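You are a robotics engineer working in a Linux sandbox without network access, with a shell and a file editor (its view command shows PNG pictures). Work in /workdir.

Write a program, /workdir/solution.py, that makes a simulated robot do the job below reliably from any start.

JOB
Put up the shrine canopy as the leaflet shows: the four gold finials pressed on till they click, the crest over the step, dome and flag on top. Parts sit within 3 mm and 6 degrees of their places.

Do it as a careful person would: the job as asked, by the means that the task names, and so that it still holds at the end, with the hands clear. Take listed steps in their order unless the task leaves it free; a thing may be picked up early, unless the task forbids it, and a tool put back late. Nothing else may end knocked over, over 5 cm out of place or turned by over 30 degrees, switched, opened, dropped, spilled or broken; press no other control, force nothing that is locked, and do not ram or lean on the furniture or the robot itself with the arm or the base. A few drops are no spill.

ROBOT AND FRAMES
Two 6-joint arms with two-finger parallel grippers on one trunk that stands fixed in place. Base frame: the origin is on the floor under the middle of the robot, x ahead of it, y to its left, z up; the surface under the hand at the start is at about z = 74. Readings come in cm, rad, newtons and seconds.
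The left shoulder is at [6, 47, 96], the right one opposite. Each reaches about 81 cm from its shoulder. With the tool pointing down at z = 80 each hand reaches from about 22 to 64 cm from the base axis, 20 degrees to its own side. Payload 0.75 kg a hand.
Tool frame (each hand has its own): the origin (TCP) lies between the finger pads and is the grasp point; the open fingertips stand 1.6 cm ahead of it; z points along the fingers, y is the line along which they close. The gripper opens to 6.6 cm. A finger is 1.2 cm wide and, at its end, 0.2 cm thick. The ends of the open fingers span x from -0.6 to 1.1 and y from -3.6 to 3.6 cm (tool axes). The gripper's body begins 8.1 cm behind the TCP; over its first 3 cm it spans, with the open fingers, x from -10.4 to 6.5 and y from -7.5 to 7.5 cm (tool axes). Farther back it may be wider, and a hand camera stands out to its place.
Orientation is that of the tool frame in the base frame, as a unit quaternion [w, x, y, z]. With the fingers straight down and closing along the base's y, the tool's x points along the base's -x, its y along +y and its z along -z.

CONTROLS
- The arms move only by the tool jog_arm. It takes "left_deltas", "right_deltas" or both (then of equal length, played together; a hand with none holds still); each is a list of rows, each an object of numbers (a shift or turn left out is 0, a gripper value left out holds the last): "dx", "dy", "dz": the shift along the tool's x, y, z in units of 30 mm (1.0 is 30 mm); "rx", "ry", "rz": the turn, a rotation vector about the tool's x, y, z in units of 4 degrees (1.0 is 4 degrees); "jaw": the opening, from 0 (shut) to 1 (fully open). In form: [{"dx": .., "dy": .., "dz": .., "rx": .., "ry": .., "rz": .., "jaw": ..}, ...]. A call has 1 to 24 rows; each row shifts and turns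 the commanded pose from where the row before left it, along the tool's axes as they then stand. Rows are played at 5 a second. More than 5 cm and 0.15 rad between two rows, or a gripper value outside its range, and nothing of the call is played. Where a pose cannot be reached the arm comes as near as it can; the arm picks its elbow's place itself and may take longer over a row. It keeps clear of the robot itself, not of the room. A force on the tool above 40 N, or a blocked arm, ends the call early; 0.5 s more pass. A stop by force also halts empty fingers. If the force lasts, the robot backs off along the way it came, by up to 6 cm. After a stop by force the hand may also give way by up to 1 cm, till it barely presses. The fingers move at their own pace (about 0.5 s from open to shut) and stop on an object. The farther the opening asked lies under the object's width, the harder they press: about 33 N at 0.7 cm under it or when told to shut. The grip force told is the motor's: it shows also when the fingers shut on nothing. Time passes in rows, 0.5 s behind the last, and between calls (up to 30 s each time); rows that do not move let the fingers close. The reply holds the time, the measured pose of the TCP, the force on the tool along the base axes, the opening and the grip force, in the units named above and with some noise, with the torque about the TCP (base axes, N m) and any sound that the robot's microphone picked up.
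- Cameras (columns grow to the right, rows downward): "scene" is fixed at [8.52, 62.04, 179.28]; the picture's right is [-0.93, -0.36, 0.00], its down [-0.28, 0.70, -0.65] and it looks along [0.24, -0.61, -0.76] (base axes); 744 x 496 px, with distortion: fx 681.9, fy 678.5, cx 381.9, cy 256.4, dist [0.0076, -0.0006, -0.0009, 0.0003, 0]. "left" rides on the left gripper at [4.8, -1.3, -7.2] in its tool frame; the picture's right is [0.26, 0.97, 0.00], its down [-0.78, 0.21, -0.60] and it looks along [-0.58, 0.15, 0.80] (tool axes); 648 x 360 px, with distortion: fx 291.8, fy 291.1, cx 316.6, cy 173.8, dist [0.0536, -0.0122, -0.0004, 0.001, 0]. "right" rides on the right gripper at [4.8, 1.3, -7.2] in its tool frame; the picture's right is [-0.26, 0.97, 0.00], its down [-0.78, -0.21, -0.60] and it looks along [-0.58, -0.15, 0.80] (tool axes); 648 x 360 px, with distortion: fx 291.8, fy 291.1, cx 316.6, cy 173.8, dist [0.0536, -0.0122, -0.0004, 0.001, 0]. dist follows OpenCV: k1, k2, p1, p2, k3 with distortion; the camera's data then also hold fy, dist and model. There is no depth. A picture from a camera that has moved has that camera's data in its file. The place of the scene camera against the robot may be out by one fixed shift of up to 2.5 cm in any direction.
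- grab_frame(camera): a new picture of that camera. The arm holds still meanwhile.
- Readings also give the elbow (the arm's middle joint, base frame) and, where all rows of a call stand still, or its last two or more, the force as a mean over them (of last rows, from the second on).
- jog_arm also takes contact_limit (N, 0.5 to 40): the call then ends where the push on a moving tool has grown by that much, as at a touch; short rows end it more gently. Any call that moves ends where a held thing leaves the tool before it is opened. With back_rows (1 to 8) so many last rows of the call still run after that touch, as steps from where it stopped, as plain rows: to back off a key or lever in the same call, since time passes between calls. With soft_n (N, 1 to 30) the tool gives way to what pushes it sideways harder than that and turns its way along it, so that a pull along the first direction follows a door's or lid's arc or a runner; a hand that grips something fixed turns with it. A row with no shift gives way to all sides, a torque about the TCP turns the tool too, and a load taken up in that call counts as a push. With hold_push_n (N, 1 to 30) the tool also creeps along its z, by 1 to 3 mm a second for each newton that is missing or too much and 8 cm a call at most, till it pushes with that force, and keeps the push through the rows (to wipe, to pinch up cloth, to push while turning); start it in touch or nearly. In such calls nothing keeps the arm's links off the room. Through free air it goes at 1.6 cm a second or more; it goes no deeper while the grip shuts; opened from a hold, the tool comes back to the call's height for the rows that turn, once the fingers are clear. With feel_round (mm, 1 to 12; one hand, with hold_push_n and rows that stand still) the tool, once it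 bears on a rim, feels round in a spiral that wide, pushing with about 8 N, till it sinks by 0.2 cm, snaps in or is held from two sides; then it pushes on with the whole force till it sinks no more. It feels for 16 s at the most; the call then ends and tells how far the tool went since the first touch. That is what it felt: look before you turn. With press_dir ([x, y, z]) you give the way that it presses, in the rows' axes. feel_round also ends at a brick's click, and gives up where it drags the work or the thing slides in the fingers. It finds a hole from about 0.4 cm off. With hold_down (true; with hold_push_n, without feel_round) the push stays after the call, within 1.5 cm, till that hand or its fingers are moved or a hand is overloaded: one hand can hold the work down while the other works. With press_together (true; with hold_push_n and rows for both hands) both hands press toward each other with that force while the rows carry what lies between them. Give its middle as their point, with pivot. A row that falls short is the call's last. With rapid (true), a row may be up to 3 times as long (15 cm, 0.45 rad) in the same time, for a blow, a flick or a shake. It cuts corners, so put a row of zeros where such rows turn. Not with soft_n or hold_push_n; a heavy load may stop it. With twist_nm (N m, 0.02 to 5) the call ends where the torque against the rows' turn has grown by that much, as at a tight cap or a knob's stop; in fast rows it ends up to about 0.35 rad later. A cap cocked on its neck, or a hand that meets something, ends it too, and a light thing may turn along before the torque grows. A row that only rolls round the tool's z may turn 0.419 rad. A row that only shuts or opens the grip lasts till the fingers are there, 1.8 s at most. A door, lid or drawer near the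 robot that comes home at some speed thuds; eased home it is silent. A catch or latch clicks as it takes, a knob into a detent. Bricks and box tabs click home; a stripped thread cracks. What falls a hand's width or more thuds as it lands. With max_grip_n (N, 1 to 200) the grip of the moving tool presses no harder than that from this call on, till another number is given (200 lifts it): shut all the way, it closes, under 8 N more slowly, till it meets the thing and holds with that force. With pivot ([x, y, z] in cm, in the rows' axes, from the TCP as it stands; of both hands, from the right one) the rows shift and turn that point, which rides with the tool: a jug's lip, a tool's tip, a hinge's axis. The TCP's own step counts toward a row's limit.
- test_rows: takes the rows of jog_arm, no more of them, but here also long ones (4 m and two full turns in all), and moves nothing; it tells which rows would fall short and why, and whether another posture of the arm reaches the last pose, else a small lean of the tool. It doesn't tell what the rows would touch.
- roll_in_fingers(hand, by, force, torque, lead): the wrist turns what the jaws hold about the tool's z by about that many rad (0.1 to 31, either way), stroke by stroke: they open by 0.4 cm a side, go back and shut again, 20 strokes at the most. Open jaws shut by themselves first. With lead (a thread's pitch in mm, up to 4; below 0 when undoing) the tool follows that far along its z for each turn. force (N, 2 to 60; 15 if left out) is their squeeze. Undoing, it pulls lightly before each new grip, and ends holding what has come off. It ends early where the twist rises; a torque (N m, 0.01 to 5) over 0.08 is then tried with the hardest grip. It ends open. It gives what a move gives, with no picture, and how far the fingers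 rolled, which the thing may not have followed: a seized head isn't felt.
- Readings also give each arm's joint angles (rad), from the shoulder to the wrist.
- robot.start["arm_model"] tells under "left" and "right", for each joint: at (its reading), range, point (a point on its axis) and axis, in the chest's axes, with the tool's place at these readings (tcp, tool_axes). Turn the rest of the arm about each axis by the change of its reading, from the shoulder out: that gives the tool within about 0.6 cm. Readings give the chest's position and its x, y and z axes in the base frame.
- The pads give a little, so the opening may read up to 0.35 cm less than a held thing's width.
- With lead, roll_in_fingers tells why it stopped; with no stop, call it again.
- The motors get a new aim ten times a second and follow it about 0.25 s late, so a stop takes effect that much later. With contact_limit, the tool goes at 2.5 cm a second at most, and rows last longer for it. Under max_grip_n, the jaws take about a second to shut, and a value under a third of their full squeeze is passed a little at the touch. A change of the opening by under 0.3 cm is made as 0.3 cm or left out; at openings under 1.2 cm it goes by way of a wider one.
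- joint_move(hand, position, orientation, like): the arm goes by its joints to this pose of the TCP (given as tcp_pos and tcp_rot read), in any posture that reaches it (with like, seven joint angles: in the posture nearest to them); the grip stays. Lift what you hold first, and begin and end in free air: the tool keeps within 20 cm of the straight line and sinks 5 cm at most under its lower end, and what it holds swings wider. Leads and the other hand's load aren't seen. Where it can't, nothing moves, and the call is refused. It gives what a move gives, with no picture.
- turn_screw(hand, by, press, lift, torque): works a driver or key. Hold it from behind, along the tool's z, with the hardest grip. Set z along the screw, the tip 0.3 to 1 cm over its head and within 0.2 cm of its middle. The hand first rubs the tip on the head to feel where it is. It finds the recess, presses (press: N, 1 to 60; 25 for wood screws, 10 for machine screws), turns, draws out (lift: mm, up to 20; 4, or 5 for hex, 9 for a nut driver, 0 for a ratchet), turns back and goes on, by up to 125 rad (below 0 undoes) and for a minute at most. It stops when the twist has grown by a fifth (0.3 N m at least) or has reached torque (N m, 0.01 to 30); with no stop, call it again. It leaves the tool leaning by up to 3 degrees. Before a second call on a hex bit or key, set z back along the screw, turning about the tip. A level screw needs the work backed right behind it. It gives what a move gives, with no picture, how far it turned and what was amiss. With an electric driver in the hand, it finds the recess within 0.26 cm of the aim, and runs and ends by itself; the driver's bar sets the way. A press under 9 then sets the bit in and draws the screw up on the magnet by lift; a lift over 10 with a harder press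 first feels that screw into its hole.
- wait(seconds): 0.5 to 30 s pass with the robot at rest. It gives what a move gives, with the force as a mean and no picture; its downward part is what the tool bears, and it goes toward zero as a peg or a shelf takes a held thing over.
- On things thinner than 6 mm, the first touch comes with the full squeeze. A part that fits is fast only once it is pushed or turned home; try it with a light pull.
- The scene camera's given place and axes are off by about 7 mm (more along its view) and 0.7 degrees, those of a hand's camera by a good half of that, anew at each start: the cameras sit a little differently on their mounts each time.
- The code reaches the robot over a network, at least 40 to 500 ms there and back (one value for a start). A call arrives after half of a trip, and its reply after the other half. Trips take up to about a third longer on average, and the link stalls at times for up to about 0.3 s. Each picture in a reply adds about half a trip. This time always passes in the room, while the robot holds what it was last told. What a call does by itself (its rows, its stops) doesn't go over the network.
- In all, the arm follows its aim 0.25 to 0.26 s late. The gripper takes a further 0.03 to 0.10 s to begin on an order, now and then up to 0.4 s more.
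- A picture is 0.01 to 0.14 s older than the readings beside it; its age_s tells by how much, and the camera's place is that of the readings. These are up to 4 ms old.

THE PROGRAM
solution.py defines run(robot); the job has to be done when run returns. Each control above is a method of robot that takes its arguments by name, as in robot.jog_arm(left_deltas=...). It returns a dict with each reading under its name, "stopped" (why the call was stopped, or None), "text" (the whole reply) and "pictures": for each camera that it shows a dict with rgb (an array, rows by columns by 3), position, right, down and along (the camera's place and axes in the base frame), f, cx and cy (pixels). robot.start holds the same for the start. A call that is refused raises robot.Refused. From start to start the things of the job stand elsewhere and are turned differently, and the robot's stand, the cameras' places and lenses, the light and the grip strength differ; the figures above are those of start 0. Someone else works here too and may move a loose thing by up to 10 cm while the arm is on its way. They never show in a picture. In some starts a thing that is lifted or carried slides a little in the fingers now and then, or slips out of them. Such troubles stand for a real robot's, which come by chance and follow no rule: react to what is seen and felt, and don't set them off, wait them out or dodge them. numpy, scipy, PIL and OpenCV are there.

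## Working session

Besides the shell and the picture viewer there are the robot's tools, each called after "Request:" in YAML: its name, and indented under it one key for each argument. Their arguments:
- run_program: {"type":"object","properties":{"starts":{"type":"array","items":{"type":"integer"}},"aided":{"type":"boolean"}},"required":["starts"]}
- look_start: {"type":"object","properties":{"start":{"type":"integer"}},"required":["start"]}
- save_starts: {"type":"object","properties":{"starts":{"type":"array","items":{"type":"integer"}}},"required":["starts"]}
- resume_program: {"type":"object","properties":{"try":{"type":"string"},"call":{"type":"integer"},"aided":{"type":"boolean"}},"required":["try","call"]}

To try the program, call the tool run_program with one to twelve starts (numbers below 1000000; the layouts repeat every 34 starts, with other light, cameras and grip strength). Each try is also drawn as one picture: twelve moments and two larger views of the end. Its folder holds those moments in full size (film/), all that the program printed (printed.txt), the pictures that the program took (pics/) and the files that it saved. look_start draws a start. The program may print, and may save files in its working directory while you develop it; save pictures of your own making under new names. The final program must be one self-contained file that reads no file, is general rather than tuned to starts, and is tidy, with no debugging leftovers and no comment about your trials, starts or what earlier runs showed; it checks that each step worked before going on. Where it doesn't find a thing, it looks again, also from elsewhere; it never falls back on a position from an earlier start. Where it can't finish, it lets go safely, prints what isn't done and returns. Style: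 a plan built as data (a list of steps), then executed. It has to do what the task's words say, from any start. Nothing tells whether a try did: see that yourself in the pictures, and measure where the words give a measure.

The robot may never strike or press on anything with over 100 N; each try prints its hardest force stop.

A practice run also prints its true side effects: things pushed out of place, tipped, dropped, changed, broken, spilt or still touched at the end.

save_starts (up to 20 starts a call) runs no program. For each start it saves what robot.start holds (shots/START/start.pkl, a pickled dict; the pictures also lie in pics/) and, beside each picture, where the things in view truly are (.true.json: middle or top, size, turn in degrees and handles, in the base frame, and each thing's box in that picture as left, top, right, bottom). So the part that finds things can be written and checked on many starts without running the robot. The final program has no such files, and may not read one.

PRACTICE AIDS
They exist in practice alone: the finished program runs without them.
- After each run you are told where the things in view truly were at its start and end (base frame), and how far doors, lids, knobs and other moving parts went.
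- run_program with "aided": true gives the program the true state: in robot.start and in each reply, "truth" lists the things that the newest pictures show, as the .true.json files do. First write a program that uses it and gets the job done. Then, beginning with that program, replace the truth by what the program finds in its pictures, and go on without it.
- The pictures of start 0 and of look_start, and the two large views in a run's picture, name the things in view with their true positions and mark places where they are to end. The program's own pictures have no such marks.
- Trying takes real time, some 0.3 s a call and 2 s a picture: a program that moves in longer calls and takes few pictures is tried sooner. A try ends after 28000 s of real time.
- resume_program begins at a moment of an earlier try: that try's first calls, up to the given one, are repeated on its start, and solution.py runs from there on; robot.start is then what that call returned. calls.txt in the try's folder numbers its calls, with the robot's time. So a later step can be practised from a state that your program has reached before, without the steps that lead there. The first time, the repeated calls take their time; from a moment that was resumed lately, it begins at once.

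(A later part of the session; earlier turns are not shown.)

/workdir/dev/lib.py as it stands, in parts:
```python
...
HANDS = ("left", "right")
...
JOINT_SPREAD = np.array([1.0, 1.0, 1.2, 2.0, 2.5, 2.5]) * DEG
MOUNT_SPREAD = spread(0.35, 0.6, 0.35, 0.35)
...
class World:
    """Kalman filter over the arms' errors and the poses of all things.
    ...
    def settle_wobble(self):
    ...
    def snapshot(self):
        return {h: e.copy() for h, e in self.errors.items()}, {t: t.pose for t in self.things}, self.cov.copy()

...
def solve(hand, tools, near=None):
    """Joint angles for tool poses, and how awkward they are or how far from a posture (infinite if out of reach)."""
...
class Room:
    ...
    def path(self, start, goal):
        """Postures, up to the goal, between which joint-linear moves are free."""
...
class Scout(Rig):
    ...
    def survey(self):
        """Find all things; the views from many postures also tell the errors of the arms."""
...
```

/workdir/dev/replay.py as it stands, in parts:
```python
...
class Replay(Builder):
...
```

View /workdir/tmp/m1.png

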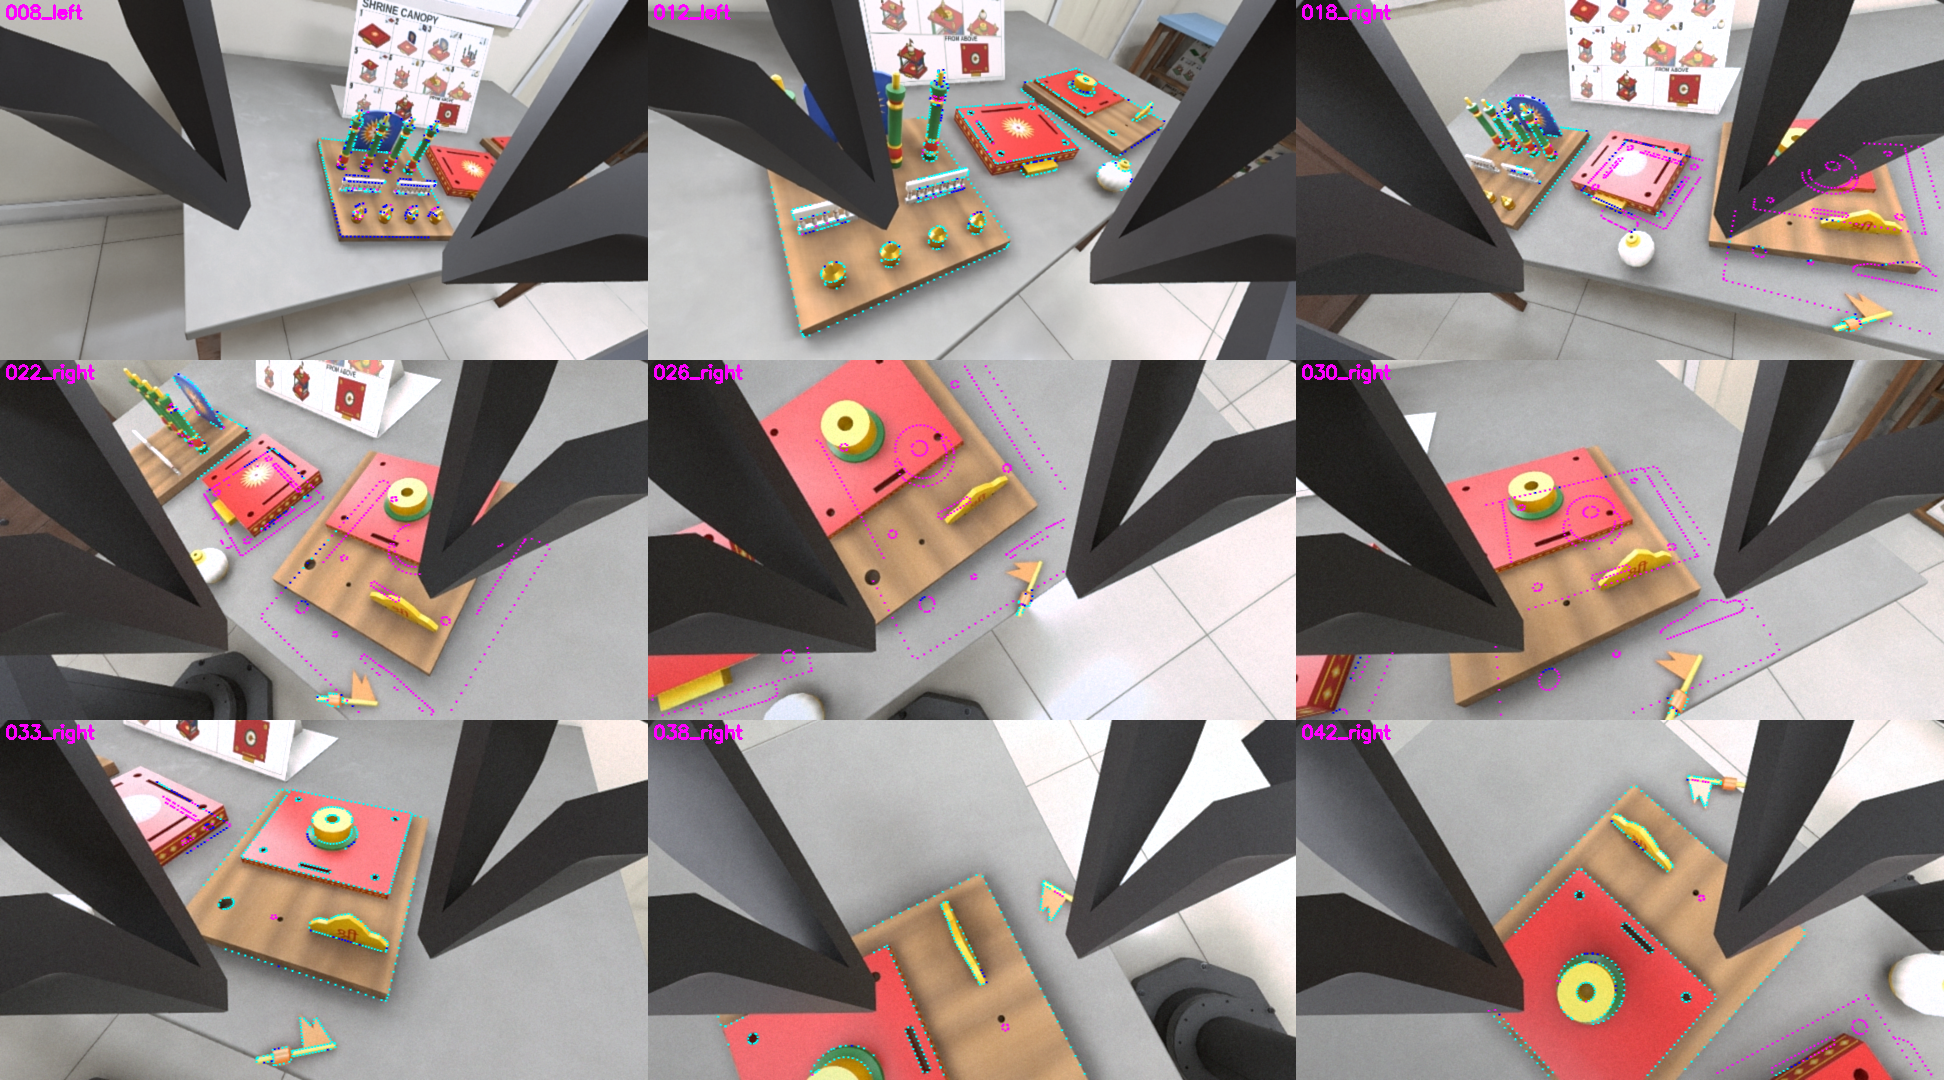

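```bash
cd /workdir && cat src/90_job.py src/95_plan.py; head -c 900 shots/250/pics/000_scene.true.json; cat dev/plan_view.py | head -12
```

```text
# ---------------------------------------------------------------- the job

ASKEW = 3.5 * DEG  # A flag that is turned farther than this from its place is put right.


class Builder(Handler):
    """The steps of the job. A step that is done already does nothing, so the plan can be begun anew."""

    drawn, tray_home = False, None

    def clear_hands(self):
        """Note what has slipped away, and take the hands out of tight spots, an empty one first."""
        for hand in HANDS:
            if self.held(hand) and self.world.gap[hand] < EMPTY:
                self.world.lose(self.held(hand))
        for hand in sorted(HANDS, key=lambda hand: bool(self.held(hand))):
            self.get_clear(hand)

    def recover(self, trouble):
        """Get the hands clear, and bring the model back in line with the table."""
        world = self.world
        self.clear_hands()
        doubted = self.vouched = trouble.thing if isinstance(trouble, Astray) else None
        if doubted and doubted.parent in HANDS:
            if not self.confirm(doubted):
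                self.lay_aside(doubted.parent)
        elif doubted and not doubted.lost:
            if doubted.parent is not None:
                world.loosen(doubted, SHAKEN)
            for thing in dict.fromkeys((doubted.root, doubted)):
                self.find(thing)
        for thing in world.things:
            if self.surveyed and thing.lost and thing.parent is None:
                self.find(thing)

    def lay_aside(self, hand, routes=None):
        """Set a part down where neither the plinth nor the shrine will be; the screen goes back into its tray."""
        world, part = self.world, self.held(hand)
        if part.name == "screen":
            self.seat(part, Place(world.named("parts tray"), SCREEN_SLOT, SYMMETRY["screen"]), np.eye(4))
        elif world.named("roof").seat is not None:
            self.set_down(hand, routes, [])
        else:
            self.set_down(hand, routes, [world.named("plinth").pose] if self.drawn else self.plinth_way())

    def free_hands(self):
        for hand in filter(self.held, HANDS):
            self.lay_aside(hand)

    def seating_turn(self, hand, part, place):
        """The turn of the held part under which this hand can seat it best, and the cost."""
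        costs = access(hand, part.name, place.needed(self.world, part), place.turns @ inv(part.pose),
                       np.full(len(place.turns), self.width[hand] + 0.1), self.obstacles([part]))
        return place.turns[costs.argmin()], costs.min()

    def take(self, parts, routes):
        """Pick up one of some like parts for a route or, if none allows that, in any way."""
        for _ in range(5):
            self.free_hands()
            cost, hand, part, *grasp = self.choose(parts, routes)
            if np.isinf(cost) or len(self.failed[hand]) > 1:
                cost, hand, part, *grasp = self.choose(parts, dict.fromkeys(HANDS, grasps_of(part.name).costs))
            if np.isfinite(cost):
                with suppress(NoWay):
                    return self.pick(hand, part, *grasp)
            elif part.parent is None:
                self.find(part)
                self.pull_nearer(part)
        raise NoWay(f"no hand can take the {part.name}")

    def fetch(self, parts, place):
        """Get one of some like parts into a hand that can seat it; returns it and its turn."""
        routes, passes = self.routes(parts[0], place), 0
        for _ in range(10):
            part = next((part for part in parts if part.parent in HANDS), None)
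            if part is None:
                on_base, on_table = ([part for part in parts if part.parent is on] for on in (place.base, None))
                self.take(on_base or on_table or parts, routes)
                continue
            hand = part.parent
            spin, cost = self.seating_turn(hand, part, place)
            cost += self.setbacks[hand]
            if cost > 12 and passes < 3 and self.hand_over(hand, part, routes, cost):
                passes += 1
            elif np.isfinite(cost):
                return part, spin
            else:
                self.setbacks[hand] += 3
                routes, passes = self.routes(part, place), 0
                self.lay_aside(hand, routes)
        raise NoWay(f"found no grasp in which the {parts[0].name} can be seated")

    def offset(self, part, place):
        """The twist from a place to a part, under the turn that fits best; both faces of a plate look alike."""
        turns = SYMMETRY["railing"] if part.name in PLATES else place.turns
        off = inv(self.world.pose(place.base) @ place.seat @ turns) @ self.world.pose(part)
        return to_twist(off[off[:, 0, 0].argmax()]) * (1, 1, 1, 1, 1, part.name not in TURNED)

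    def sits(self, part, place):
        """Whether a part is in its place; a finial need not be pressed home for that, nor the flag turned right."""
        off = self.offset(part, place)
        if part.name == "finial":
            return norm(off[:3] - (0, 0, CLICK)) < 0.45 and norm(off[3:]) < 10 * DEG
        if part.name == "flag":
            return norm(off[:3]) < 0.28 and lean_of(from_twist(off)) < 5 * DEG
        off[3] *= 0.6 if part.name == "screen" else 1
        return norm(off[:3]) < 0.28 and norm(off[3:]) < 5 * DEG

    def bring(self, parts, place):
        part, spin = self.fetch(parts, place)
        self.seat(part, place, spin)

    def seat(self, part, place, spin):
        """Seat a held part at a place, under a turn, and see that it sits there."""
        world = self.world
        hand, seat = part.parent, place.seat if part.name in TURNED else place.seat @ spin
        self.setbacks[hand] += 2
        seating, snaps = Seating(self, hand, part, place.base, place.seat @ spin), self.snaps
        seating.run()
        self.setbacks.clear()
        if part.name == "flag":
            seating.square_up()
        if part.name == "finial" and self.snaps == snaps:
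            self.press(hand, seating.seated(), PUSHES)
        else:
            self.relax(hand)
        rise = 0.06 + abs(seating.still_to_go()) / 2 + CLICK * (part.name == "finial")
        loose = spread(0.08, rise, 2, 4 if part.name == "flag" else 1)
        part.fast = self.snaps > snaps and part.name == "finial"
        world.put(part, seat, place.base, SEATED if part.fast else loose)
        self.let_go(hand)
        self.back_off(hand)
        self.look(hand, OTHER[hand])
        if not part.fast and (part.name in PLAY or not self.shows(part, 0.6) or not self.sits(part, place)):
            self.find(part)
        if not self.sits(part, place):
            raise Trouble(f"the {part.name} does not sit in its place")
        self.vouched = None

    def note_seated(self, part, place):
        world = self.world
        if part.parent is not place.base:
            pose = inv(world.pose(place.base)) @ world.pose(part)
            if part.name in TURNED:  # A round part is taken to face as its base does; the flag's seat goes by that.
                pose = pose @ turn(2, -heading(pose[:, 0]))
            world.put(part, pose, place.base, SEATED)
        part.seat = place.seat

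    def see_seated(self, part, place):
        """Look at a part that was seated before; it has to sit in its place still."""
        self.find(part)
        if not self.sits(part, place):
            raise Trouble(f"the {part.name} has come off")
        self.note_seated(part, place)

    def fit(self, name, base, seat):
        """Fill a seat of the shrine, unless a part sits in it already."""
        place = Place(self.world.named(base), seat, SYMMETRY[name])
        parts = [thing for thing in self.world.things if thing.name == name]
        while not any(part.seat is seat for part in parts):
            part = next((part for part in parts if part.parent not in HANDS and self.sits(part, place)), None)
            if part is None:
                self.bring([part for part in parts if part.seat is None and not part.fast], place)
            else:
                self.note_seated(part, place)

    def best_hand(self, part, tools, gaps, extra=0):
        """The hand, and which of some tool poses, to work on a part with the finger tips."""
        obstacles = self.obstacles([part])
        costs = {hand: access(hand, part.name, np.eye(4), tools, gaps, obstacles) + strain(hand, tools)
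                 + extra + self.setbacks[hand] for hand in HANDS}
        hand = min(HANDS, key=lambda hand: costs[hand].min())
        if np.isinf(costs[hand].min()):
            raise NoWay(f"no hand can get at the {part.name}")
        self.setbacks[hand] += 2
        self.park(OTHER[hand])
        return hand, costs[hand].argmin()

    def set_upright(self, screen, place):
        """Centre the top of the screen between the finger tips, without squeezing it."""
        tools = place.needed(self.world, screen) @ ASTRIDE
        hand, index = self.best_hand(screen, tools, np.full(len(tools), SWAY))
        self.reach_for(hand, place.base, place.seat @ ASTRIDE[index], SWAY)
        self.jaws(hand, 0.8 + 1.4 * abs(ASTRIDE[index, 1, 2]))
        self.jaws(hand, opening(SWAY))
        self.world.put(screen, place.seat, place.base, SEATED)
        self.back_off(hand)

    def check_screen(self, base, seat):
        """Before the roof goes on, see whether a pillar has tipped the screen in its slot, and put that right."""
        world, screen, roof = self.world, self.world.named("screen"), self.world.named("roof")
        place = Place(world.named(base), seat, SYMMETRY["screen"])
        if roof.parent is not None or roof.pose[2, 3] > TABLE + PILLAR_TOP:
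            return
        with suppress(NoWay):
            for tries_left in (3, 2, 1, 0):
                world.put(screen, screen.pose, screen.parent, KNOCKED)
                self.find(screen)
                if not tries_left or not self.sits(screen, place) or abs(self.offset(screen, place)[3]) < 2.2 * DEG:
                    break
                self.set_upright(screen, place)
        self.setbacks.clear()
        self.fit("screen", base, seat)

    def press_shoulder(self, part):
        """Press on a finial's shoulder with the finger tips."""
        tools = self.world.pose(part) @ ON_SHOULDER
        hand, index = self.best_hand(part, tools, np.full(len(tools), KNOB), 15 * lean_of(tools @ DOWN) ** 2)
        tool = ON_SHOULDER[index]
        self.reach_for(hand, part, shift(0, 0, 0.3) @ tool, KNOB)
        self.jaws(hand, KNOB)
        part.fast = self.press(hand, self.world.pose(part) @ tool, PUSHES)
        self.jaws(hand, opening(KNOB))
        self.back_off(hand)

    def seen_down(self, part, place, allowed):
        """Measure a finial's height afresh; tell whether it is no more than so much above its seat."""
        self.world.put(part, place.seat, place.base, spread(0.05, CLICK, 2, 1))
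        part.fast = False
        self.see_seated(part, place)
        return self.offset(part, place)[2] < allowed

    def press_home(self, seat):
        """Press a finial that gave no snap again, until it gives one or is seen to be down."""
        part = next(thing for thing in self.world.things if thing.seat is seat)
        place = Place(part.parent, seat, SYMMETRY[part.name])
        for allowed in (0.06, 0.1, 0.14, 0.18):
            if not part.fast:
                self.press_shoulder(part)
                self.world.put(part, seat, place.base, SEATED)
                part.fast = part.fast or self.seen_down(part, place, allowed)
        if not part.fast:
            raise Trouble("the finial does not snap home")
        part.seat = seat
        self.setbacks.clear()

    def check_finials(self):
        """Press again a finial that is seen to stand high and, after a pop, each in turn until the snap is back."""
        if self.snaps >= len(CORNERS) and self.world.named("dome").seat is not None:
            return
        for part in [thing for thing in self.world.things if thing.name == "finial"]:
            place = Place(part.parent, part.seat, SYMMETRY["finial"])
            part.fast = self.snaps >= len(CORNERS) and self.seen_down(part, place, CLICK / 2)
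            self.press_home(place.seat)
        self.snaps = len(CORNERS)

    def point_flag(self, seat):
        """Turn the flag in its hole, by its collar, until the pennant points the right way."""
        world, flag, grasps = self.world, self.world.named("flag"), grasps_of("flag")
        place, by_collar = Place(flag.parent, seat, SYMMETRY["flag"]), grasps.widths == COLLAR
        for _ in range(10):
            twist = self.offset(flag, place)[5]
            if abs(twist) < ASKEW:
                return
            tools, step = grasps.tools[by_collar], turn(2, np.clip(-twist, -0.5, 0.5))
            hand, index = self.best_hand(flag, world.pose(flag) @ tools, grasps.widths[by_collar],
                                         grasps.costs[by_collar])
            self.lay_hold(hand, flag, tools[index], COLLAR)
            hold = inv(world.pose(flag)) @ world.tool(hand)
            self.glide(hand, world.pose(flag) @ step @ hold, 0.4, inv(hold)[:3, 3])
            self.let_go(hand)
            world.put(flag, flag.pose @ step, place.base, spread(0.05, 0.05, 2, 4))
            self.back_off(hand)
            self.forget_failures()
            self.setbacks.clear()
            self.see_seated(flag, place)
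        raise Trouble("the flag does not turn")

    def plinth_way(self):
        """Poses of the plinth from where it is to where both arms reach it well, clear of the trays."""
        world, plinth = self.world, self.world.named("plinth")
        trays = Scene(world.placed(world.named(name) for name in BOARDS[:2]))
        goals = shift(max(33.0, world.trays_x() - 11), np.arange(-45, 20), TABLE) @ turn(2, -90 * DEG)
        ways = np.array([[between(plinth.pose, goal, share) for share in np.linspace(0, 1, 8)] for goal in goals])
        room = trays.room(carried(shape_balls(plinth.shape), ways))
        tight = np.maximum(0, np.minimum(0.5, room[:, 0]) - room.min(1)) + np.maximum(0, 1.5 - room[:, -1])
        return ways[(np.abs(goals[:, 1, 3]) + 20 * tight).argmin()]

    def clear_way(self, name, height):
        """Move the dome or the flag if it is in the plinth's way or, after that, would end up behind the shrine."""
        world, thing = self.world, self.world.named(name)
        if any(other.seat is not None for other in world.things):
            return
        way = self.plinth_way()
        routes = self.routes(thing, Place(None, way[-1] @ shift(0, 0, height), SYMMETRY[name]))
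        if thing.parent not in HANDS:
            swept = Scene([(SHAPES["plinth"], pose) for pose in way])
            if (self.route_cost(thing, world.pose(thing), routes, way) < 14 if self.drawn
                    else thing.parent or swept.room(carried(shape_balls(thing.shape), thing.pose)) > 2.5):
                return
        if name == "dome" and thing.parent is None and self.stow_dome(thing):
            return
        if thing.parent not in HANDS:
            self.take([thing], dict.fromkeys(HANDS, grasps_of(name).costs))
        self.lay_aside(thing.parent, routes)

    def stow_dome(self, dome):
        """Put the dome into its hole in the roof's tray, if that is free and within reach; tell whether it was."""
        world, roof = self.world, self.world.named("roof")
        hole = Place(world.named("roof tray"), shift(*DOME_HOLE, TRAY_TOP), SYMMETRY["dome"])
        self.find(roof)
        room = Scene(world.placed([roof])).room(carried(shape_balls(dome.shape), hole.needed(world, dome)))
        if room < 0.3 or self.choose([dome], self.routes(dome, hole))[0] >= 14:
            return False
        self.bring([dome], hole)
        return True

    def draw_plinth(self):
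        plinth = self.world.named("plinth")
        goal = self.plinth_way()[-1]
        for _ in range(5):
            if apart_by(plinth.pose, goal) < (4.5 if self.drawn else 1.8):
                self.drawn = True
                return
            self.free_hands()
            self.draw(plinth, goal, [t for t in self.world.family(plinth) if t.name in ("plinth", "railing", "screen")])
        raise Trouble("the plinth does not come nearer")

    def draw_tray(self, goal):
        tray = self.world.named("parts tray")
        self.free_hands()
        self.draw(tray, goal, [thing for thing in self.world.family(tray) if thing.name == "railing"])

    def reach_screen(self, base, seat):
        """Draw the parts tray towards the left arm until that can take the screen."""
        world, tray, screen = self.world, self.world.named("parts tray"), self.world.named("screen")
        place = Place(world.named(base), seat, SYMMETRY["screen"])
        while screen.parent is tray and self.choose([screen], self.routes(screen, place))[0] > 12:
            self.tray_home = tray.pose if self.tray_home is None else self.tray_home
            if apart_by(tray.pose, self.tray_home) > 11:
                return
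            self.draw_tray(shift(*3.4 * unit(SHOULDER["left"][:2] - world.pose(screen)[:2, 3]), 0) @ tray.pose)

    def return_tray(self):
        tray = self.world.named("parts tray")
        for _ in range(4):
            if self.tray_home is None or norm((tray.pose - self.tray_home)[:2, 3]) < 3.8:
                self.tray_home = None
                return
            self.draw_tray(between(self.tray_home, tray.pose, 2.5 / apart_by(tray.pose, self.tray_home)))
        raise Trouble("the tray does not go back")

    def inspect(self):
        """Look the top of the shrine over from both sides."""
        world, flag = self.world, self.world.named("flag")
        places = {part: Place(part.parent, part.seat, SYMMETRY[part.name]) for part in (world.named("crest"), flag)}
        for hand in HANDS:
            self.park(OTHER[hand])
            self.watch(hand, flag, hand, stay=np.inf)
            self.look(hand)
            if self.relocate(flag):
                raise Astray(flag)
            self.insist(*map(world.named, ("plinth", "roof", "crest", "dome", "flag")))
        for part, place in places.items():
            if not self.sits(part, place):
                part.seat = None
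                raise Trouble(f"the {part.name} has shifted")
        if abs(self.offset(flag, places[flag])[5]) > ASKEW:
            raise Trouble("the flag has turned")
        if self.snaps < len(CORNERS):
            raise Trouble("a finial has sprung")

    def stand_back(self):
        """Take the hands well clear, to where the cameras see under the roof, and tell of what looks amiss there."""
        world, plinth = self.world, self.world.named("plinth")
        middle = plinth.pose[:3, 3] + (0, 0, 12)
        for hand in HANDS:
            self.park(hand)
        for hand, side in zip(HANDS, (-1, 1)):
            corner = unit(plinth.pose[:3, :3] @ (side, -0.6, 0.3))
            postures, costs = self.viewpoints(hand, middle, (32, 39), corner)
            self.go_to_best(hand, postures, costs - 12 * unit(forward(hand, postures)[:, :3, 3] - middle) @ corner)
        self.look(*HANDS)
        for part in world.things:  # The screen stands too deep in the roof's shade to be judged now.
            if part.name in ("railing", "pillar") and self.shows(part) is False:
                print(f"A {part.name} looks out of place.")

    def give_up(self):
        """Let go of all that is held, on the table if there is no better place, and take the hands clear."""
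        for attempt, hand in product(range(4), HANDS):
            with suppress(Trouble):
                self.clear_hands()
                if self.held(hand) and attempt:
                    self.set_down(hand, None, [])
                elif self.held(hand):
                    self.lay_aside(hand)
                self.park(hand)


def on_plinth(x, y, yaw=0):
    return "plinth", shift(x, y, PLINTH_TOP) @ turn(2, yaw * DEG)


def finial_steps(corner, x, y):
    seat = shift(x, y, ROOF_TOP)
    return [(f"{corner} finial", Builder.fit, ("finial", "roof", seat)),
            (f"press the {corner} finial home", Builder.press_home, (seat,))]


ROOF_SEAT = PLINTH_TOP + PILLAR_TOP
BACK, FLAG_SEAT = on_plinth(0, 5.9), shift(0, 0, DOME_TOP)
CLEAR_WAY = [
    ("get the flag out of the way", Builder.clear_way, ("flag", ROOF_SEAT + HUB_TOP + DOME_TOP)),
    ("get the dome out of the way", Builder.clear_way, ("dome", ROOF_SEAT + HUB_TOP)),
]
PLAN = [
    ("find the parts", Builder.survey, ()),
    *CLEAR_WAY,
    ("draw the plinth within reach", Builder.draw_plinth, ()),
    *CLEAR_WAY,
    ("bring the screen within reach", Builder.reach_screen, BACK),
    ("back screen", Builder.fit, ("screen", *BACK)),
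    ("put the tray back", Builder.return_tray, ()),
    ("right railing", Builder.fit, ("railing", *on_plinth(7.4, 0, 90))),
    ("left railing", Builder.fit, ("railing", *on_plinth(-7.4, 0, 90))),
    ("back right pillar", Builder.fit, ("pillar", *on_plinth(7.4, 5.9))),
    ("back left pillar", Builder.fit, ("pillar", *on_plinth(-7.4, 5.9))),
    ("front right pillar", Builder.fit, ("pillar", *on_plinth(7.4, -5.9))),
    ("front left pillar", Builder.fit, ("pillar", *on_plinth(-7.4, -5.9))),
    ("see that the screen is still upright", Builder.check_screen, BACK),
    ("roof", Builder.fit, ("roof", "plinth", shift(0, 0, ROOF_SEAT))),
    *finial_steps("back right", 7.4, 5.9),
    *finial_steps("front right", 7.4, -5.9),
    *finial_steps("back left", -7.4, 5.9),
    *finial_steps("front left", -7.4, -5.9),
    ("crest", Builder.fit, ("crest", "roof", shift(0, -6.8, ROOF_TOP))),
    ("see that the finials are still down", Builder.check_finials, ()),
    ("dome", Builder.fit, ("dome", "roof", shift(0, 0, HUB_TOP))),
    ("flag", Builder.fit, ("flag", "dome", FLAG_SEAT)),
    ("point the flag", Builder.point_flag, (FLAG_SEAT,)),
    ("look the shrine over", Builder.inspect, ()),
    ("stand back", Builder.stand_back, ()),
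]
ATTEMPTS = 8


def run(robot):
    """Go through the plan. After a trouble, sort things out and go through it again, which skips what is done."""
    builder, failures, trouble, at = Builder(robot), Counter(), None, 0
    while failures[at] < ATTEMPTS:
        try:
            if trouble:
                builder.recover(trouble)
            for at, (_, action, arguments) in enumerate(PLAN):
                action(builder, *arguments)
            print("The shrine canopy is up.")
            return
        except (Trouble, ValueError) as new:  # A fit or a search with nothing to go by raises a ValueError.
            print(f"{PLAN[at][0]}: {new}")
            failures[at] += 1
            trouble = new
    builder.give_up()
    print("Not done:", ", ".join(title for title, _, _ in PLAN[at:]))
{"time_s": 0.0, "things": [{"name": "canopy plinth", "centre": [57.5, -18.3, 75.4], "size": [19.0, 17.8, 2.8], "yaw": -103.0, "tilt": 0, "foot_top_z": [74.0, 76.8], "box": [364, 230, 480, 322]}, {"name": "pillar", "centre": [62.2, 17.3, 82.4], "size": [2.2, 2.2, 15.6], "yaw": -99.0, "tilt": 0, "foot_top_z": [74.6, 90.2], "box": [331, 129, 343, 186]}, {"name": "pillar", "centre": [61.3, 11.8, 82.4], "size": [2.2, 2.2, 15.6], "yaw": -99.0, "tilt": 0, "foot_top_z": [74.6, 90.2], "box": [341, 139, 353, 197]}, {"name": "pillar", "centre": [60.4, 6.3, 82.4], "size": [2.2, 2.2, 15.6], "yaw": -99.0, "tilt": 0, "foot_top_z": [74.6, 90.2], "box": [351, 152, 363, 210]}, {"name": "pillar", "centre": [59.5, 0.7, 82.4], "size": [2.2, 2.2, 15.6], "yaw": -99.0, "tilt": 0, "foot_top_z": [74.6, 90.2], "box": [363, 164, 374, 223]}, {"name": "back screen", "centre": [67.8, 7.9, 80.7], "size": [12.0, 0.6, 12import sys; sys.path.insert(0,'/workdir/dev')
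from off import *
from lay import layout
def truth(s): return [t for v in layout(s).values() for t in v]
def world(s):
    start=pickle.load(open(f'/workdir/shots/{s}/start.pkl','rb')); W=World(start); add_truth(W,truth(s)); return W
def draw(W,title='',sc=2.6):
    im=np.full((int(85*sc),int(150*sc),3),235,np.uint8)
    px=lambda p:np.c_[(65-p[:,1])*sc,(85-p[:,0])*sc].astype(np.int32)
    col={RED:(40,40,220),WOOD:(110,160,200),YELLOW:(0,200,230),GREEN:(40,140,40),BLUE:(200,60,30),WHITE:(255,255,255),ORANGE:(0,120,255),DARK:(0,0,0),ANY:(120,120,120)}
    for h in HANDS:
        c=tuple(int(v) for v in px(SHOULDER[h][None])[0])
```

```bash
cd /workdir && nproc; free -g | head -2; ls -d runs/05[0-4]_* | wc -l; ls runs/04[0-8]*/log.pkl 2>/dev/null | wc -l; sed -n '/^class View/,/^def visible_edges/p' src/30_vision.py | head -120
```

```text
2
               total        used        free      shared  buff/cache   available
Mem:               3           0           3           0           0           3
54
42
class View:
    """A picture, with its colour cast taken out by the grey that it shows."""

    def __init__(self, hand, lens, rgb):
        self.hand, self.lens = hand, lens
        some = rgb[::4, ::4].reshape(-1, 3).astype(np.float32)
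        top, low = some.max(1), some.min(1)
        grey = some[(top - low < 0.24 * top) & (low > 80) & (top < 235)]
        gain = np.ones(3, np.float32)
        if len(grey) > 300:
            gain = np.median(grey.mean(1, keepdims=True) / grey, axis=0)
        image = rgb.astype(np.float32)
        self.image = image * (gain + np.maximum(0, 1 - gain) * np.clip((image - 225) / 30, 0, 1))
        half = cv2.resize(self.image, None, fx=0.5, fy=0.5, interpolation=cv2.INTER_AREA)
        self.colours = COLOUR_TABLE.T[colour_code(half)]
        self.colours[..., WHITE] *= half.max(2) / 255
        self.colours[..., DARK] = 1 - half.max(2) / 255
        self.colours[..., ROBOT] = 0
        self.blurred = cache(partial(cv2.GaussianBlur, self.colours, (0, 0)))

    def sample(self, pixels):
        return cv2.remap(self.image, pixels.astype(np.float32), None, cv2.INTER_LINEAR,
                         borderMode=cv2.BORDER_REPLICATE)

    def search(self, pixels, normals, sides, moves, count):
        """Seek the draw of unit normals, each moving the edge points, that suits their colours best."""
        _, sizes, ways = np.linalg.svd(moves.reshape(2 * len(moves), -1), full_matrices=False)
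        sizes, ways = sizes[:8] / np.sqrt(len(moves)) + 1e-6, ways[:8]
        moves, best, reach = moves @ ways.T, np.zeros(len(ways)), sizes[0]
        while True:
            blur = 7.0 if reach > 16 else 3.5 if reach > 5 else 1.8
            draws = best + np.vstack([0 * best, RNG.normal(size=(count, len(best))) * np.minimum(1, reach / sizes)])
            places, colours, score = pixels + np.tensordot(draws, moves, (1, 2)), self.blurred(blur / 2), 0
            for sign in (-1, 1):
                cells = np.clip(places + sign * blur * normals, 0, self.lens.size - 1).astype(np.int32) // 2
                at = (cells[..., 1] * self.colours.shape[1] + cells[..., 0]) * len(COLOUR_TABLE)
                score += sign * (colours.take(at + sides[:, 1]) - colours.take(at + sides[:, 0])).mean(1)
            pick = (score - 0.003 * (draws ** 2).sum(1)).argmax()
            best, reach = draws[pick], reach / 2
            if reach < 1.5:
                return best @ ways, score[pick]

    def find_edges(self, pixels, normals, sides, reach):
        """Offsets along the normals to edges between the expected colours; NaN if none."""
        steps = np.arange(-2 * int(reach.max() + 4), 2 * int(reach.max() + 4) + 1) / 2
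        line = pixels[:, None] + steps[:, None] * normals[:, None]
        along = normals[:, None, ::-1] * (0.8, -0.8)
        profile = (self.sample(line - along) + self.sample(line) + self.sample(line + along)) / 3
        codes, offsets = colour_code(profile), steps[4:-4]
        contrast = norm(profile[:, 6:-2] - profile[:, 2:-6], axis=2)
        fit = np.ones(contrast.shape, np.float32)
        # Yellow paint shines cream in the light, but so does wood.
        sides = np.where((sides == YELLOW) & (sides[:, ::-1] != WOOD), SHINY, sides)
        for colour, here, there in ((sides[:, :1], codes[:, :-8], codes[:, 8:]),
                                    (sides[:, 1:], codes[:, 8:], codes[:, :-8])):
            fit *= np.maximum(COLOUR_TABLE[np.where(colour == ROBOT, ANY, colour), here],
                              0.35 * COLOUR_TABLE[GLARE, here] * (colour != DARK))
            fit *= 1 - np.isin(colour, (RED, YELLOW, SHINY, GREEN, BLUE)) * 0.8 * COLOUR_TABLE[colour, there]
            fit *= 1 - np.isin(colour, (ANY, WHITE)) * COLOUR_TABLE[ROBOT, here]
        nearness = np.exp(-0.5 * (offsets / reach[:, None]) ** 2) * (np.abs(offsets) <= reach[:, None])
        best, rows = (contrast * fit * nearness).argmax(1), np.arange(len(pixels))
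        window = profile[rows[:, None], best[:, None] + np.arange(9)]
        step = window[:, -1] - window[:, 0]
        share = ((window - window[:, :1]) * step[:, None]).sum(2) / ((step * step).sum(1, keepdims=True) + 1e-6)
        fine = 1.75 - 0.5 * share[:, 1:-1].sum(1)
        good = (contrast[rows, best] > 10) & (fit[rows, best] > 0.15) & (np.abs(fine) < 1.0)
        return np.where(good, offsets[best] + fine, np.nan)


class Scene:
    """Placed shapes, pooled for ray casts from the origin or, as hulls, for distance tests."""

    def __init__(self, placed, hulls=False):
        planes, balls = [], []
        for shape, pose in placed:
            own = shape.hulls if hulls else shape.planes
            normals = own[..., :3] @ pose[:3, :3].T
            planes.append(np.dstack([normals, own[..., 3] + normals @ pose[:3, 3]]))
            balls.append(np.c_[apply(pose, shape.balls[:, :3]), shape.balls[:, 3]])
        self.planes, self.balls = np.vstack(planes).astype(np.float32), np.vstack(balls).astype(np.float32)
        self.colours = np.concatenate([shape.colours for shape, _ in placed])
        self.solid = np.concatenate([shape.solid for shape, _ in placed])
        self.owners = np.concatenate([np.full(len(shape.colours), k) for k, (shape, _) in enumerate(placed)])

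    def cast(self, rays):
        """For each ray: its multiple at the first hit, the colour there and whose it is."""
        rays = rays.astype(np.float32)
        gap = (self.balls[:, :3] ** 2).sum(1) - self.balls[:, 3] ** 2
        ray, piece = np.nonzero(unit(rays) @ self.balls[:, :3].T >= np.where(gap > 0, np.sqrt(np.abs(gap)), -1e3))
        planes = self.planes[piece]
        slope = np.einsum("pfk,pk->pf", planes[..., :3], rays[ray]) + 1e-12
        cross = planes[..., 3] / slope
        enter, leave = np.where(slope < 0, cross, -np.inf).max(1), np.where(slope > 0, cross, np.inf).min(1)
        hits = np.nonzero((enter < leave) & (enter > 0))[0]
        hits = hits[np.argsort(-enter[hits])]
        depth, colour, owner = np.full(len(rays), np.inf), np.zeros(len(rays), int), np.full(len(rays), -1)
        depth[ray[hits]], colour[ray[hits]] = enter[hits], self.colours[piece[hits]]
        owner[ray[hits]] = self.owners[piece[hits]]
        return depth, colour, owner

    def room(self, balls, limit=3.0):
        """Least distance from each set of balls (..., n, 4) to the shapes, up to a limit."""
        flat = balls.reshape(-1, 4).astype(np.float32)
        out = np.full(len(flat), limit, np.float32)
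        low, high = flat[:, :3].min(0), flat[:, :3].max(0)
        apart = norm(self.balls[:, :3] - np.clip(self.balls[:, :3], low, high), axis=1)
        for owner in np.unique(self.owners[self.solid & (apart < self.balls[:, 3] + flat[:, 3].max() + limit)]):
            mine = np.nonzero(self.solid & (self.owners == owner))[0]
            middle = self.balls[mine, :3].mean(0)
            extent = (norm(self.balls[mine, :3] - middle, axis=1) + self.balls[mine, 3]).max()
            near = np.nonzero(norm(flat[:, :3] - middle, axis=1) < extent + flat[:, 3] + limit)[0]
            some = flat[near]
            for k in mine:
                close = np.nonzero(((some[:, :3] - self.balls[k, :3]) ** 2).sum(1)
                                   < (some[:, 3] + self.balls[k, 3] + limit) ** 2)[0]
                beyond = self.planes[k, :, :3] @ some[close, :3].T - self.planes[k, :, 3:]
                out[near[close]] = np.minimum(out[near[close]], beyond.max(0, initial=-np.inf) - some[close, 3])
        return out.reshape(balls.shape[:-1]).min(-1)
```

Request:
save_starts:
  starts: [244,245,246,247,248,249,251,252,253,254,272,238,243,242,241,240,239,237,236,235]

```text
shots/244: start.pkl, pics/000_scene.true.json, pics/000_right.true.json, pics/000_left.true.json
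shots/245: start.pkl, pics/000_scene.true.json, pics/000_right.true.json, pics/000_left.true.json
shots/246: start.pkl, pics/000_scene.true.json, pics/000_right.true.json, pics/000_left.true.json
shots/247: start.pkl, pics/000_scene.true.json, pics/000_right.true.json, pics/000_left.true.json
shots/248: start.pkl, pics/000_scene.true.json, pics/000_right.true.json, pics/000_left.true.json
shots/249: start.pkl, pics/000_scene.true.json, pics/000_right.true.json, pics/000_left.true.json
shots/251: start.pkl, pics/000_scene.true.json, pics/000_right.true.json, pics/000_left.true.json
shots/252: start.pkl, pics/000_scene.true.json, pics/000_right.true.json, pics/000_left.true.json
shots/253: start.pkl, pics/000_scene.true.json, pics/000_right.true.json, pics/000_left.true.json
shots/254: start.pkl, pics/000_scene.true.json, pics/000_right.true.json, pics/000_left.true.json
shots/272: start.pkl, pics/000_scene.true.json, pics/000_right.true.json, pics/000_left.true.json
shots/238: start.pkl, pics/000_scene.true.json, pics/000_right.true.json, pics/000_left.true.json
shots/243: start.pkl, pics/000_scene.true.json, pics/000_right.true.json, pics/000_left.true.json
shots/242: start.pkl, pics/000_scene.true.json, pics/000_right.true.json, pics/000_left.true.json
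shots/241: start.pkl, pics/000_scene.true.json, pics/000_right.true.json, pics/000_left.true.json
shots/240: start.pkl, pics/000_scene.true.json, pics/000_right.true.json, pics/000_left.true.json
shots/239: start.pkl, pics/000_scene.true.json, pics/000_right.true.json, pics/000_left.true.json
shots/237: start.pkl, pics/000_scene.true.json, pics/000_right.true.json, pics/000_left.true.json
shots/236: start.pkl, pics/000_scene.true.json, pics/000_right.true.json, pics/000_left.true.json
shots/235: start.pkl, pics/000_scene.true.json, pics/000_right.true.json, pics/000_left.true.json
```

```bash
cd /workdir && cat > dev/chi.py <<'EOF'
import os; os.environ['OMP_NUM_THREADS']=os.environ['OPENBLAS_NUM_THREADS']='1'
import sys; sys.path.insert(0,'/workdir/dev')
from replay import *
cv2.setNumThreads(1)
out=[]
_u=World.update
def upd(W,view):
    W.settle_wobble(); e,_,cov=W.snapshot(); seen=_u(W,view)
    d=np.concatenate([(W.errors[h]-e[h]).ravel() for h in HANDS])
    k=18*HANDS.index(view.hand); s=slice(k,k+18); s2=slice(k,k+12)
    pl=((W.errors[view.hand][:2]/(JOINT_SPREAD,MOUNT_SPREAD))**2).sum()
    out.append('%s%.0f/%.0f(%.0f)'%(view.hand[0],d[s2]@np.linalg.solve(cov[s2,s2],d[s2]),d[s]@np.linalg.solve(cov[s,s],d[s]),pl)); return seen
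World.update=upd
for a in sys.argv[1:]:
    run=glob.glob('/workdir/runs/05[0-4]_start'+a)[-1]; out.clear()
    R=Replay(run,int(a),17,False)
    try: R.survey()
    except Done: pass
    print(a,' '.join(out),flush=True)
EOF
(timeout 400 python3 dev/chi.py 250 244 245 246 247 248 > tmp/chi1.txt 2>&1 &
timeout 400 python3 dev/chi.py 238 249 251 252 253 254 > tmp/chi2.txt 2>&1; wait); cat tmp/chi1.txt tmp/chi2.txt | grep -v differs
```

```text
250 l0/0(0) l61/70(53) r5/5(5) r4/4(7) r3/3(10) r1/2(10) r0/1(11) r1/1(10) r0/0(10) r0/0(10) r1/4(11) r0/0(10) r1/4(10) r0/0(10) r1/3(10) l62/68(65) l79/116(22)
244 l0/0(0) l2/3(5) r6/6(6) r5/5(7) r7/10(7) r11/15(6) r3/5(6) r4/6(6) r2/6(6) r1/5(6) l10/14(10) l1/2(10) l2/3(10) l1/2(10) l1/3(10) l4/11(10) l3/17(10)
245 l0/0(0) l9/11(3) r1/1(1) r1/1(2) r5/6(3) r0/1(3) r1/1(3) r0/1(3) r0/1(3) r1/4(3) l12/18(4) l5/7(5) l2/4(4) l3/5(4) l2/6(3) l1/2(3) r0/2(3)
246 l0/0(0) l4/5(5) r5/5(5) r2/2(5) r1/2(4) r3/6(4) r2/4(4) r1/2(4) r2/4(4) r1/2(4) l5/6(7) l3/5(7) l1/2(6) l2/6(6) l1/4(6) l1/4(6) r0/1(4)
247 l0/0(0) l11/12(13) r5/5(5) r4/4(8) r2/2(6) r2/2(8) r1/2(8) r0/0(8) r0/1(8) r0/2(8) l17/20(15) l37/48(16) l11/29(12) l7/15(10) l4/9(10) l1/3(10) r0/2(8)
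248 l0/0(0) l12/12(8) r11/11(11) r8/10(8) r4/5(8) r6/7(8) r1/2(8) r1/2(8) r0/1(7) r1/3(7) l7/11(7) l14/16(7) l4/7(7) l1/2(7) l1/2(7) l1/3(7) l0/1(7)
238 l0/0(0) l2/2(4) r5/5(5) r1/2(5) r1/1(6) r1/2(6) r1/2(6) r1/2(7) r1/1(7) r1/2(7) l6/8(5) l6/8(5) l11/17(6) l54/65(10) l4/13(9) l5/15(8) r0/0(8)
249 l0/0(0) l2/2(3) r4/4(4) r4/5(7) r4/5(6) r2/2(6) r0/1(6) r22/29(5) r3/8(6) r2/8(6) l2/3(6) l1/1(7) l1/2(7) l2/5(6) l0/1(6) l1/2(6) r0/2(6)
251 l0/0(0) l5/6(5) r2/2(2) r4/4(5) r1/2(5) r2/4(5) r1/1(5) r1/2(5) r0/0(5) r3/5(5) l1/2(6) l1/2(7) l5/10(7) l1/2(7) l1/1(7) l0/1(7) r0/1(5)
252 l0/0(0) l1/1(0) r3/3(3) r8/9(6) r2/3(6) r5/7(7) r1/2(6) r1/3(7) r0/1(7) r2/8(6) l1/1(3) l1/2(3) l1/1(3) l0/1(3) l1/2(3) l0/1(3) r1/2(6)
253 l0/0(0) l23/27(21) r13/13(13) r9/11(6) r8/10(2) r8/9(2) r1/1(2) r1/1(2) r2/3(1) r1/2(1) l42/55(11) l16/25(7) l7/20(5) l4/8(4) l20/31(3) l1/2(3) r0/1(1)
254 l0/0(0) l6/6(6) r5/5(5) r6/6(3) r2/3(2) r4/5(2) r1/1(2) r1/3(2) r0/0(2) r1/2(2) l12/13(4) l2/6(4) l1/3(4) l2/3(4) l1/2(4) l1/4(4) r0/1(2)
```

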